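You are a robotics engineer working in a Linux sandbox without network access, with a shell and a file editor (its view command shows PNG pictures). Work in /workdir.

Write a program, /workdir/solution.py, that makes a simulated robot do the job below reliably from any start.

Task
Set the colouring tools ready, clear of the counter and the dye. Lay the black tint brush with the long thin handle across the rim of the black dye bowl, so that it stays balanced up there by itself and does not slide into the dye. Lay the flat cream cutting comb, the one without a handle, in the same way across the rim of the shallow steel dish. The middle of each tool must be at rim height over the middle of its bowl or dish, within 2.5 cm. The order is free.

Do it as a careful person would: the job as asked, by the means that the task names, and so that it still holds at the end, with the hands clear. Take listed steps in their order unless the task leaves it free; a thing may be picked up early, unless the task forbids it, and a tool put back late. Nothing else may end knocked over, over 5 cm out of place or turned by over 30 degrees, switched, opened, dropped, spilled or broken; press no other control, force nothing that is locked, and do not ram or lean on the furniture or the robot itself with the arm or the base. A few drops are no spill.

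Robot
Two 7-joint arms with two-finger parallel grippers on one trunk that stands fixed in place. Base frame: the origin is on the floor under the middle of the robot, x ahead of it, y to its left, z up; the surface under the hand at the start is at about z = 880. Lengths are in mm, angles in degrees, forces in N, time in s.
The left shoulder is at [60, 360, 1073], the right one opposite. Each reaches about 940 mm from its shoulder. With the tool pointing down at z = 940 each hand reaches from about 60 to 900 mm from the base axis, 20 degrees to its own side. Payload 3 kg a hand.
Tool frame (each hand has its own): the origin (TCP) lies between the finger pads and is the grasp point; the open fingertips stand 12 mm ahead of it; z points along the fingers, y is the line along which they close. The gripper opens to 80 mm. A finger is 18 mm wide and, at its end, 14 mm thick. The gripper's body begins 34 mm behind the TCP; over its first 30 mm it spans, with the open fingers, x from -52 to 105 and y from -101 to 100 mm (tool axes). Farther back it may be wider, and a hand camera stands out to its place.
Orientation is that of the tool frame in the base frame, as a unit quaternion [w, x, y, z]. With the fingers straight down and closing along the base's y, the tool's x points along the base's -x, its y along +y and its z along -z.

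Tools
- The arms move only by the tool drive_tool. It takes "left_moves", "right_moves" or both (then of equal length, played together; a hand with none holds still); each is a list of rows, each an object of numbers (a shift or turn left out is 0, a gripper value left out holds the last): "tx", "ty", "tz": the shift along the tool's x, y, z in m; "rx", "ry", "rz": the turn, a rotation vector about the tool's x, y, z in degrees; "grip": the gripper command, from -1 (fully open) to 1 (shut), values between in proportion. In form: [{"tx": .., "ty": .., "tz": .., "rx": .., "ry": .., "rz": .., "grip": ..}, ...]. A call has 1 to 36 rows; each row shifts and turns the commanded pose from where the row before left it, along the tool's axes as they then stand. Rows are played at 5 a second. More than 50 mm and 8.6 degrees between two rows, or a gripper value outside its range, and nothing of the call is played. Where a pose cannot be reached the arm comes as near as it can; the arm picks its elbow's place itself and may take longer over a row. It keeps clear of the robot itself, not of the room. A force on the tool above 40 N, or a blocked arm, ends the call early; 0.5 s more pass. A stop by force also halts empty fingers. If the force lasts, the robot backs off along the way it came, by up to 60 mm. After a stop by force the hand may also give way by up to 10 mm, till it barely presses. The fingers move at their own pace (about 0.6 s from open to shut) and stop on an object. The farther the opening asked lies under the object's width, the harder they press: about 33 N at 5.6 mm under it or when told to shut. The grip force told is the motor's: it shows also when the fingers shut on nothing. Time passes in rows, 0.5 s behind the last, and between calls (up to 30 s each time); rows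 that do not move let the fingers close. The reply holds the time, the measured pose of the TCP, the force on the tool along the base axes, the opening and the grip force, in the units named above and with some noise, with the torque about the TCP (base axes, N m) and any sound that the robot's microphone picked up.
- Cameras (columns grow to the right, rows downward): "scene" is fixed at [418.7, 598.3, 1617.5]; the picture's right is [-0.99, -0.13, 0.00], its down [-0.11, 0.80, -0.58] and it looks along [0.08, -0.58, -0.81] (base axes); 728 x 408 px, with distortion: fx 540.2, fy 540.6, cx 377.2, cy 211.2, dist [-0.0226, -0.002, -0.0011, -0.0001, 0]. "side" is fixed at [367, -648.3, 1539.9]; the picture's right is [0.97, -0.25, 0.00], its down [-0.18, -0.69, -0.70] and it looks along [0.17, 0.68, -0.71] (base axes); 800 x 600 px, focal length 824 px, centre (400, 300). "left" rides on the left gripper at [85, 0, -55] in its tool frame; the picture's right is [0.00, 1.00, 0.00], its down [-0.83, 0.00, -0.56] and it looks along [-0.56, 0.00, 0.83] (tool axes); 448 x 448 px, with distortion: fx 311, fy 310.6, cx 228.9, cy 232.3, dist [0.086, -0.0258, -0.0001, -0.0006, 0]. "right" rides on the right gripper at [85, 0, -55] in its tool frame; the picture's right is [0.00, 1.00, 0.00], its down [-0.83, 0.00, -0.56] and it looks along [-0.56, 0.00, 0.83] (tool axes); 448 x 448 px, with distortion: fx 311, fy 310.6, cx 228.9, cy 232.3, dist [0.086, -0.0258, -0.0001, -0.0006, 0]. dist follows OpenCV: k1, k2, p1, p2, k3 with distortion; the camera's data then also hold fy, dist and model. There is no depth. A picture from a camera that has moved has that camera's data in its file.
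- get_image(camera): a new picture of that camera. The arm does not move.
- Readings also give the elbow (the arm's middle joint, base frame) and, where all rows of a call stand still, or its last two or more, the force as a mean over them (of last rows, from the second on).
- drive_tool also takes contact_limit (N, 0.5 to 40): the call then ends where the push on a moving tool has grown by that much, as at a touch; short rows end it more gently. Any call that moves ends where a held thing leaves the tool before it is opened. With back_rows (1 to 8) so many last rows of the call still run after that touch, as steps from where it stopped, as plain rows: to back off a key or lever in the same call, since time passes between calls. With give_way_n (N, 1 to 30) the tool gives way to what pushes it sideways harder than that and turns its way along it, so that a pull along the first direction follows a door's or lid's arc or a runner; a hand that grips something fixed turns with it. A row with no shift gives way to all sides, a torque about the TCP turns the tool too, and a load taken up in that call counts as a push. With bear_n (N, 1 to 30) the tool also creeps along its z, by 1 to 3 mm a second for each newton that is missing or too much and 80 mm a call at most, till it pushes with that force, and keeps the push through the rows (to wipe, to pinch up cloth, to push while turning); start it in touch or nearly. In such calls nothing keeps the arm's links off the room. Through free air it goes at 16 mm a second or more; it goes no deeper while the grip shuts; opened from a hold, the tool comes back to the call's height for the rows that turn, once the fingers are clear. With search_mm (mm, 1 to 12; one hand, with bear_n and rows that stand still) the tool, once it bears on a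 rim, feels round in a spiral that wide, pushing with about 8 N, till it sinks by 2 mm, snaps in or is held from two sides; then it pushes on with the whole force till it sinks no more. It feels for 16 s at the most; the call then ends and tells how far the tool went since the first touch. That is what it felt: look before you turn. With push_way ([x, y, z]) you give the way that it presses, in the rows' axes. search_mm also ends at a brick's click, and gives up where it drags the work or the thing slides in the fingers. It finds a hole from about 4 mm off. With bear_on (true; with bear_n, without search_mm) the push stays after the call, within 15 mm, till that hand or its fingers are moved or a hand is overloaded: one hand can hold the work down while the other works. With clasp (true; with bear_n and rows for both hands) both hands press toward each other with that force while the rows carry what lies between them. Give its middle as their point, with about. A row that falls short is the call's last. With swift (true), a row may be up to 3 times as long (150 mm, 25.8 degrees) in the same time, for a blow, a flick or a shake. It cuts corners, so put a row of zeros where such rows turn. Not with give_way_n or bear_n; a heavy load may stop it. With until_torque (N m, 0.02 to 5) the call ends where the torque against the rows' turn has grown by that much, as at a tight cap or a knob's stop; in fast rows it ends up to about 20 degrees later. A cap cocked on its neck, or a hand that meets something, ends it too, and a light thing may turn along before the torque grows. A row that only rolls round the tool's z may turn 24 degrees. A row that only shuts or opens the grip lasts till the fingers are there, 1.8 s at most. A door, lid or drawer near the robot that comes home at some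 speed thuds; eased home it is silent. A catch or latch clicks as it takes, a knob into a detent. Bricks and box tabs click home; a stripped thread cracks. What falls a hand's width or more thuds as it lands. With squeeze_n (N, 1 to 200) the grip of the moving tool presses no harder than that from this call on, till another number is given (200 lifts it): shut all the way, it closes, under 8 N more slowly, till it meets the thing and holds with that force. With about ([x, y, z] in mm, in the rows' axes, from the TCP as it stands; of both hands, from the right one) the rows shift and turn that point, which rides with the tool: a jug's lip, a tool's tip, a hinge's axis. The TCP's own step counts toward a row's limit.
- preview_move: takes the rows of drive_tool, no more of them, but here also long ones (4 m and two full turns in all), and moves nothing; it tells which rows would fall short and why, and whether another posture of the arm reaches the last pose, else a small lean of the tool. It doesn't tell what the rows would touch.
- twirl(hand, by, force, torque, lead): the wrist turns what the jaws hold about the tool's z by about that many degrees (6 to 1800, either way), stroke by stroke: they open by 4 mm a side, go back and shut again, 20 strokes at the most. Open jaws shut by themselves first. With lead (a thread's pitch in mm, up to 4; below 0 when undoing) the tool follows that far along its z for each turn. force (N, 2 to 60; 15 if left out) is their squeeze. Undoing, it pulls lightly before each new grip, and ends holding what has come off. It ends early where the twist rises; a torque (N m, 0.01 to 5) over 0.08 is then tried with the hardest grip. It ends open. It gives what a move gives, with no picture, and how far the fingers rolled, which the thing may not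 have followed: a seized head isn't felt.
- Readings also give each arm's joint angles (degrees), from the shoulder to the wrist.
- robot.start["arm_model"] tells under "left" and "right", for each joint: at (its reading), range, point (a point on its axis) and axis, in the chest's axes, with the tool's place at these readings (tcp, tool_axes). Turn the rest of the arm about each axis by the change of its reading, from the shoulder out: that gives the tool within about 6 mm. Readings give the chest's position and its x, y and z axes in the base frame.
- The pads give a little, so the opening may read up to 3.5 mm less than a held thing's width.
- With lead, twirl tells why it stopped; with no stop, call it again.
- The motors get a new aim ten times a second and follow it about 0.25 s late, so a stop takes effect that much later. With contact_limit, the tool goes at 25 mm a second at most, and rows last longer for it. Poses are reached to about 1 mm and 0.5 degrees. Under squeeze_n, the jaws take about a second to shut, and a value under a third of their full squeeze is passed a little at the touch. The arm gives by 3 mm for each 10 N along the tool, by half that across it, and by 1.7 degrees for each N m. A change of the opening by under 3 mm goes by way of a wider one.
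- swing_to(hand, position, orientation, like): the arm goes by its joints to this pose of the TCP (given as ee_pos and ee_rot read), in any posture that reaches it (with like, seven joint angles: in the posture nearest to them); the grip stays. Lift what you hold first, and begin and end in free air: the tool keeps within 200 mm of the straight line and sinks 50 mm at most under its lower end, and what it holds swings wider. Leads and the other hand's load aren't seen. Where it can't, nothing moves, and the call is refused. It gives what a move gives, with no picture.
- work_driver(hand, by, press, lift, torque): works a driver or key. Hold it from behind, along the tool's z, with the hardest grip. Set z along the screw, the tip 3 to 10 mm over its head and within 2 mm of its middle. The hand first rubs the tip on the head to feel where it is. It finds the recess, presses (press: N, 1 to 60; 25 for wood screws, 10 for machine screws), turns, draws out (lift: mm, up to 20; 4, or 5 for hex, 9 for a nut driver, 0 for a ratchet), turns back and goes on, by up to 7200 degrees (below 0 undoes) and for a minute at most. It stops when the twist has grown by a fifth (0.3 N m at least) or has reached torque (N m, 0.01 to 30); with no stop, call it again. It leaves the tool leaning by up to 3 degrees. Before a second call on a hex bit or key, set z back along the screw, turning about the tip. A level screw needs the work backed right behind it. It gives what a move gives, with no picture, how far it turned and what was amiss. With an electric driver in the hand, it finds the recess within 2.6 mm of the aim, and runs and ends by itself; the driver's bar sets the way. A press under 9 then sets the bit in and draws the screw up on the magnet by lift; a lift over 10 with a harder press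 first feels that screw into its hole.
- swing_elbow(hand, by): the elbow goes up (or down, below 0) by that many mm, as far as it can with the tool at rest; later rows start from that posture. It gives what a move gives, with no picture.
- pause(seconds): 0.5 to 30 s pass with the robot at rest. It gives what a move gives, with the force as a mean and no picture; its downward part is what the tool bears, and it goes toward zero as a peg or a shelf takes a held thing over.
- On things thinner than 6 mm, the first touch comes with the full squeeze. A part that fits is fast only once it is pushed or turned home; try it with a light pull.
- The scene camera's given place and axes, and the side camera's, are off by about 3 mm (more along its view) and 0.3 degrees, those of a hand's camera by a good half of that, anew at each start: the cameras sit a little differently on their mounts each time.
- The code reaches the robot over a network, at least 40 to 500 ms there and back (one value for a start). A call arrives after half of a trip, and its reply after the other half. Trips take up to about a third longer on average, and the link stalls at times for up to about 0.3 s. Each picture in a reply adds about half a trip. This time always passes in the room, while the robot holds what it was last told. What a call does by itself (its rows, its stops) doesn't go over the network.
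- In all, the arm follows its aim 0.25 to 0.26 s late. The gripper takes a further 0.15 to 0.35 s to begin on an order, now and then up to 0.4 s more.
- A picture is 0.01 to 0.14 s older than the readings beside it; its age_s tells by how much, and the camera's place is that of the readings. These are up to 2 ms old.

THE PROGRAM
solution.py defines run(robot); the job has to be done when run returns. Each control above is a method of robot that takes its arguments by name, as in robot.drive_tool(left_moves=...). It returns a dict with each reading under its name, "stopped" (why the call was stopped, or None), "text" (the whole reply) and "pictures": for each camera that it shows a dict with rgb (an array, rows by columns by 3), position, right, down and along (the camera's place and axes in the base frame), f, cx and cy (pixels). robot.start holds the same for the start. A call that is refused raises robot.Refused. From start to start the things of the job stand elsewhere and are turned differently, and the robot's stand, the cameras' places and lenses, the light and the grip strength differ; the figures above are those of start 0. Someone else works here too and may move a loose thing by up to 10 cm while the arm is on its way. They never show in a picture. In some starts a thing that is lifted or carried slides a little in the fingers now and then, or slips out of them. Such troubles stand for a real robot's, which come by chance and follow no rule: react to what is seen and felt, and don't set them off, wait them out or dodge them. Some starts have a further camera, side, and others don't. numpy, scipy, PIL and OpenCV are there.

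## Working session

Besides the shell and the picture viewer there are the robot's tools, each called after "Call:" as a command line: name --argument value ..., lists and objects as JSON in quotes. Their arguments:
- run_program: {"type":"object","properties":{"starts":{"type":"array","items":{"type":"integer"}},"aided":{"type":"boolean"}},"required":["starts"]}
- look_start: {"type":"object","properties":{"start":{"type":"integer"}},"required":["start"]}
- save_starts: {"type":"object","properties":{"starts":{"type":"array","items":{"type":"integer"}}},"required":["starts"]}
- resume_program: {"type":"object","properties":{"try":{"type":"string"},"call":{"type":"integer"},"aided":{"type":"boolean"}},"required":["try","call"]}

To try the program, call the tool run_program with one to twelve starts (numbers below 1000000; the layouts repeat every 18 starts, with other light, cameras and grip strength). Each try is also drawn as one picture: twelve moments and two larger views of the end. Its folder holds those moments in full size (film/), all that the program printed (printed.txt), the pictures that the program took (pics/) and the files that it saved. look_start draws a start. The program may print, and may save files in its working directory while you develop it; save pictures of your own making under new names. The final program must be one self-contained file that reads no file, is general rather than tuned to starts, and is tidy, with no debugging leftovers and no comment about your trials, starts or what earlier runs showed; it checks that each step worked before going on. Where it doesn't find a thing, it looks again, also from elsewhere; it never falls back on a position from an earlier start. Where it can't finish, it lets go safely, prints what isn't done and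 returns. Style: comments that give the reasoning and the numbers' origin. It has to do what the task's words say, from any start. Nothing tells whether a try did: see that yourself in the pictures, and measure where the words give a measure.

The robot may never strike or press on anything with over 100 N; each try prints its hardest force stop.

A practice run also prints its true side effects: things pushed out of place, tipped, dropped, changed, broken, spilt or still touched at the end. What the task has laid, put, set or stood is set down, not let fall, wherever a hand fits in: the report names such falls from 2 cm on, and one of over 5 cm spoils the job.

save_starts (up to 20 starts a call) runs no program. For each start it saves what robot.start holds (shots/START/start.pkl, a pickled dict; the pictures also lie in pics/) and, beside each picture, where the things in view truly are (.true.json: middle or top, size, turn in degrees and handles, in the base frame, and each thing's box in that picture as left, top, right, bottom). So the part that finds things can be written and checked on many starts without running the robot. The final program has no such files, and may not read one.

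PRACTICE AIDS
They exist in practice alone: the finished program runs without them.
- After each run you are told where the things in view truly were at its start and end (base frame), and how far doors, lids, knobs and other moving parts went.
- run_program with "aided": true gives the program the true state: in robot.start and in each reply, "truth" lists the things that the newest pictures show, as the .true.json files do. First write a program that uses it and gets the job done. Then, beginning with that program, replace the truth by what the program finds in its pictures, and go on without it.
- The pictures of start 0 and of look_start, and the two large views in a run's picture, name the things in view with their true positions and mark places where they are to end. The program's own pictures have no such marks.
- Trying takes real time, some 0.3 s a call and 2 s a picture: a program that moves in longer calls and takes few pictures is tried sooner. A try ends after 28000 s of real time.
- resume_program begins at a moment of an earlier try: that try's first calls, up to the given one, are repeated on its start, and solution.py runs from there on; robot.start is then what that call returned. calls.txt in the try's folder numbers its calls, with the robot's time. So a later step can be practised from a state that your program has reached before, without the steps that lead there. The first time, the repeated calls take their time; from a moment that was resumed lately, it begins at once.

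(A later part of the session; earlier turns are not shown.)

View /workdir/runs/020_start125/film.png

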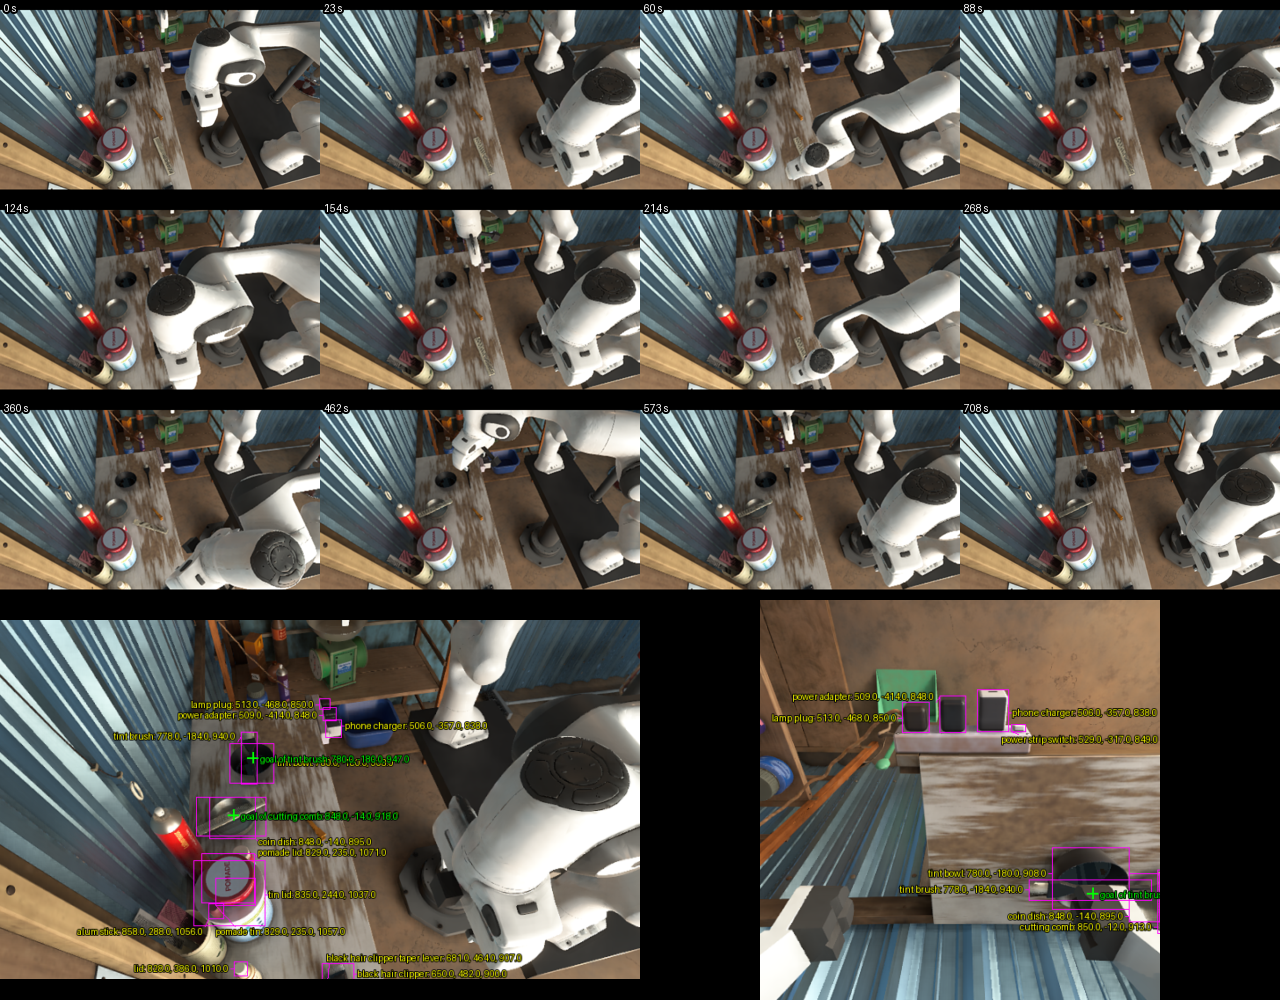

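View /workdir/runs/020_start133/film.png

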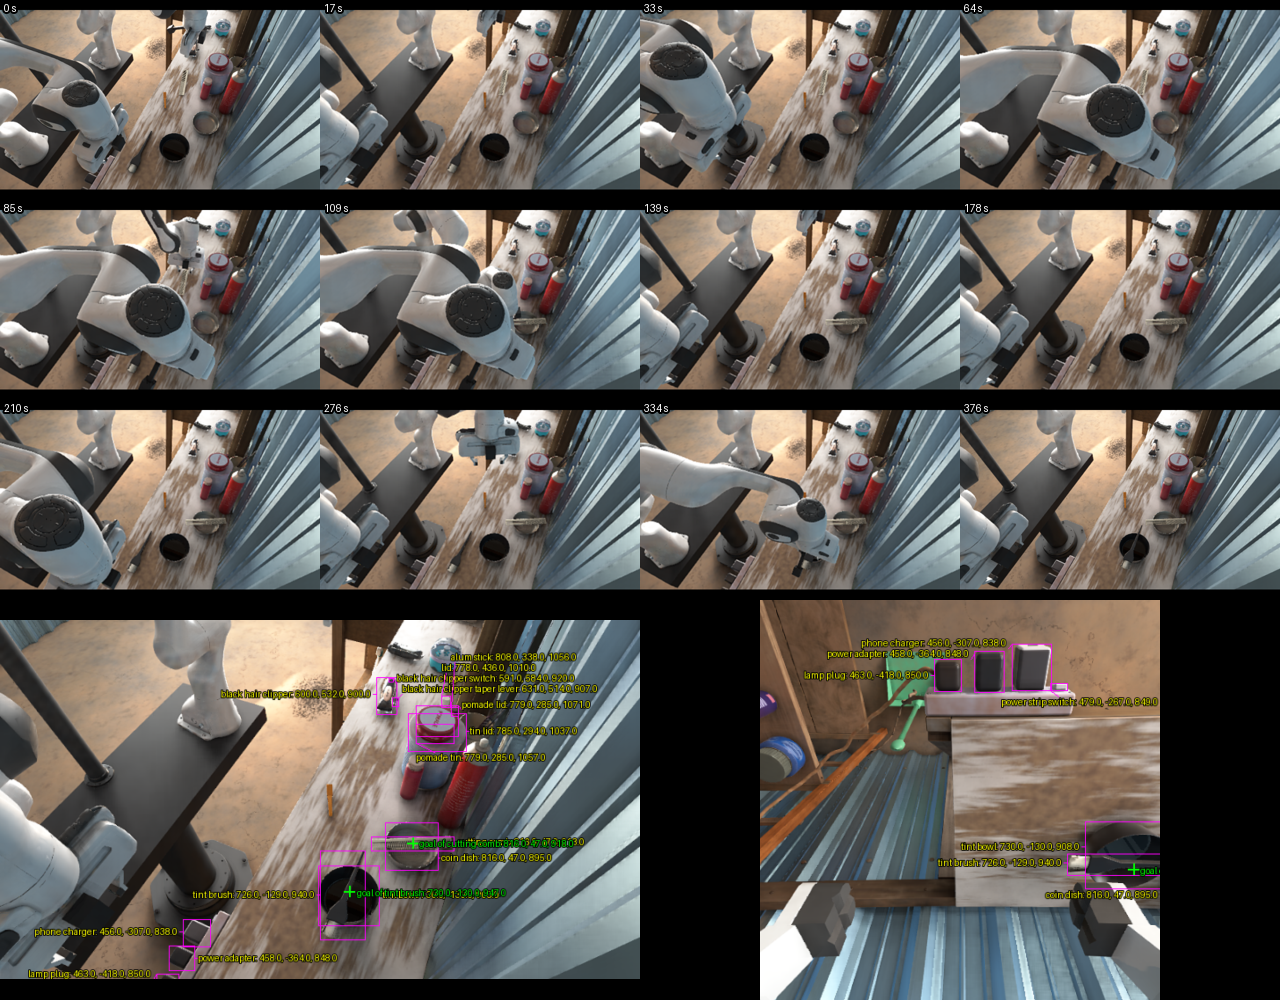

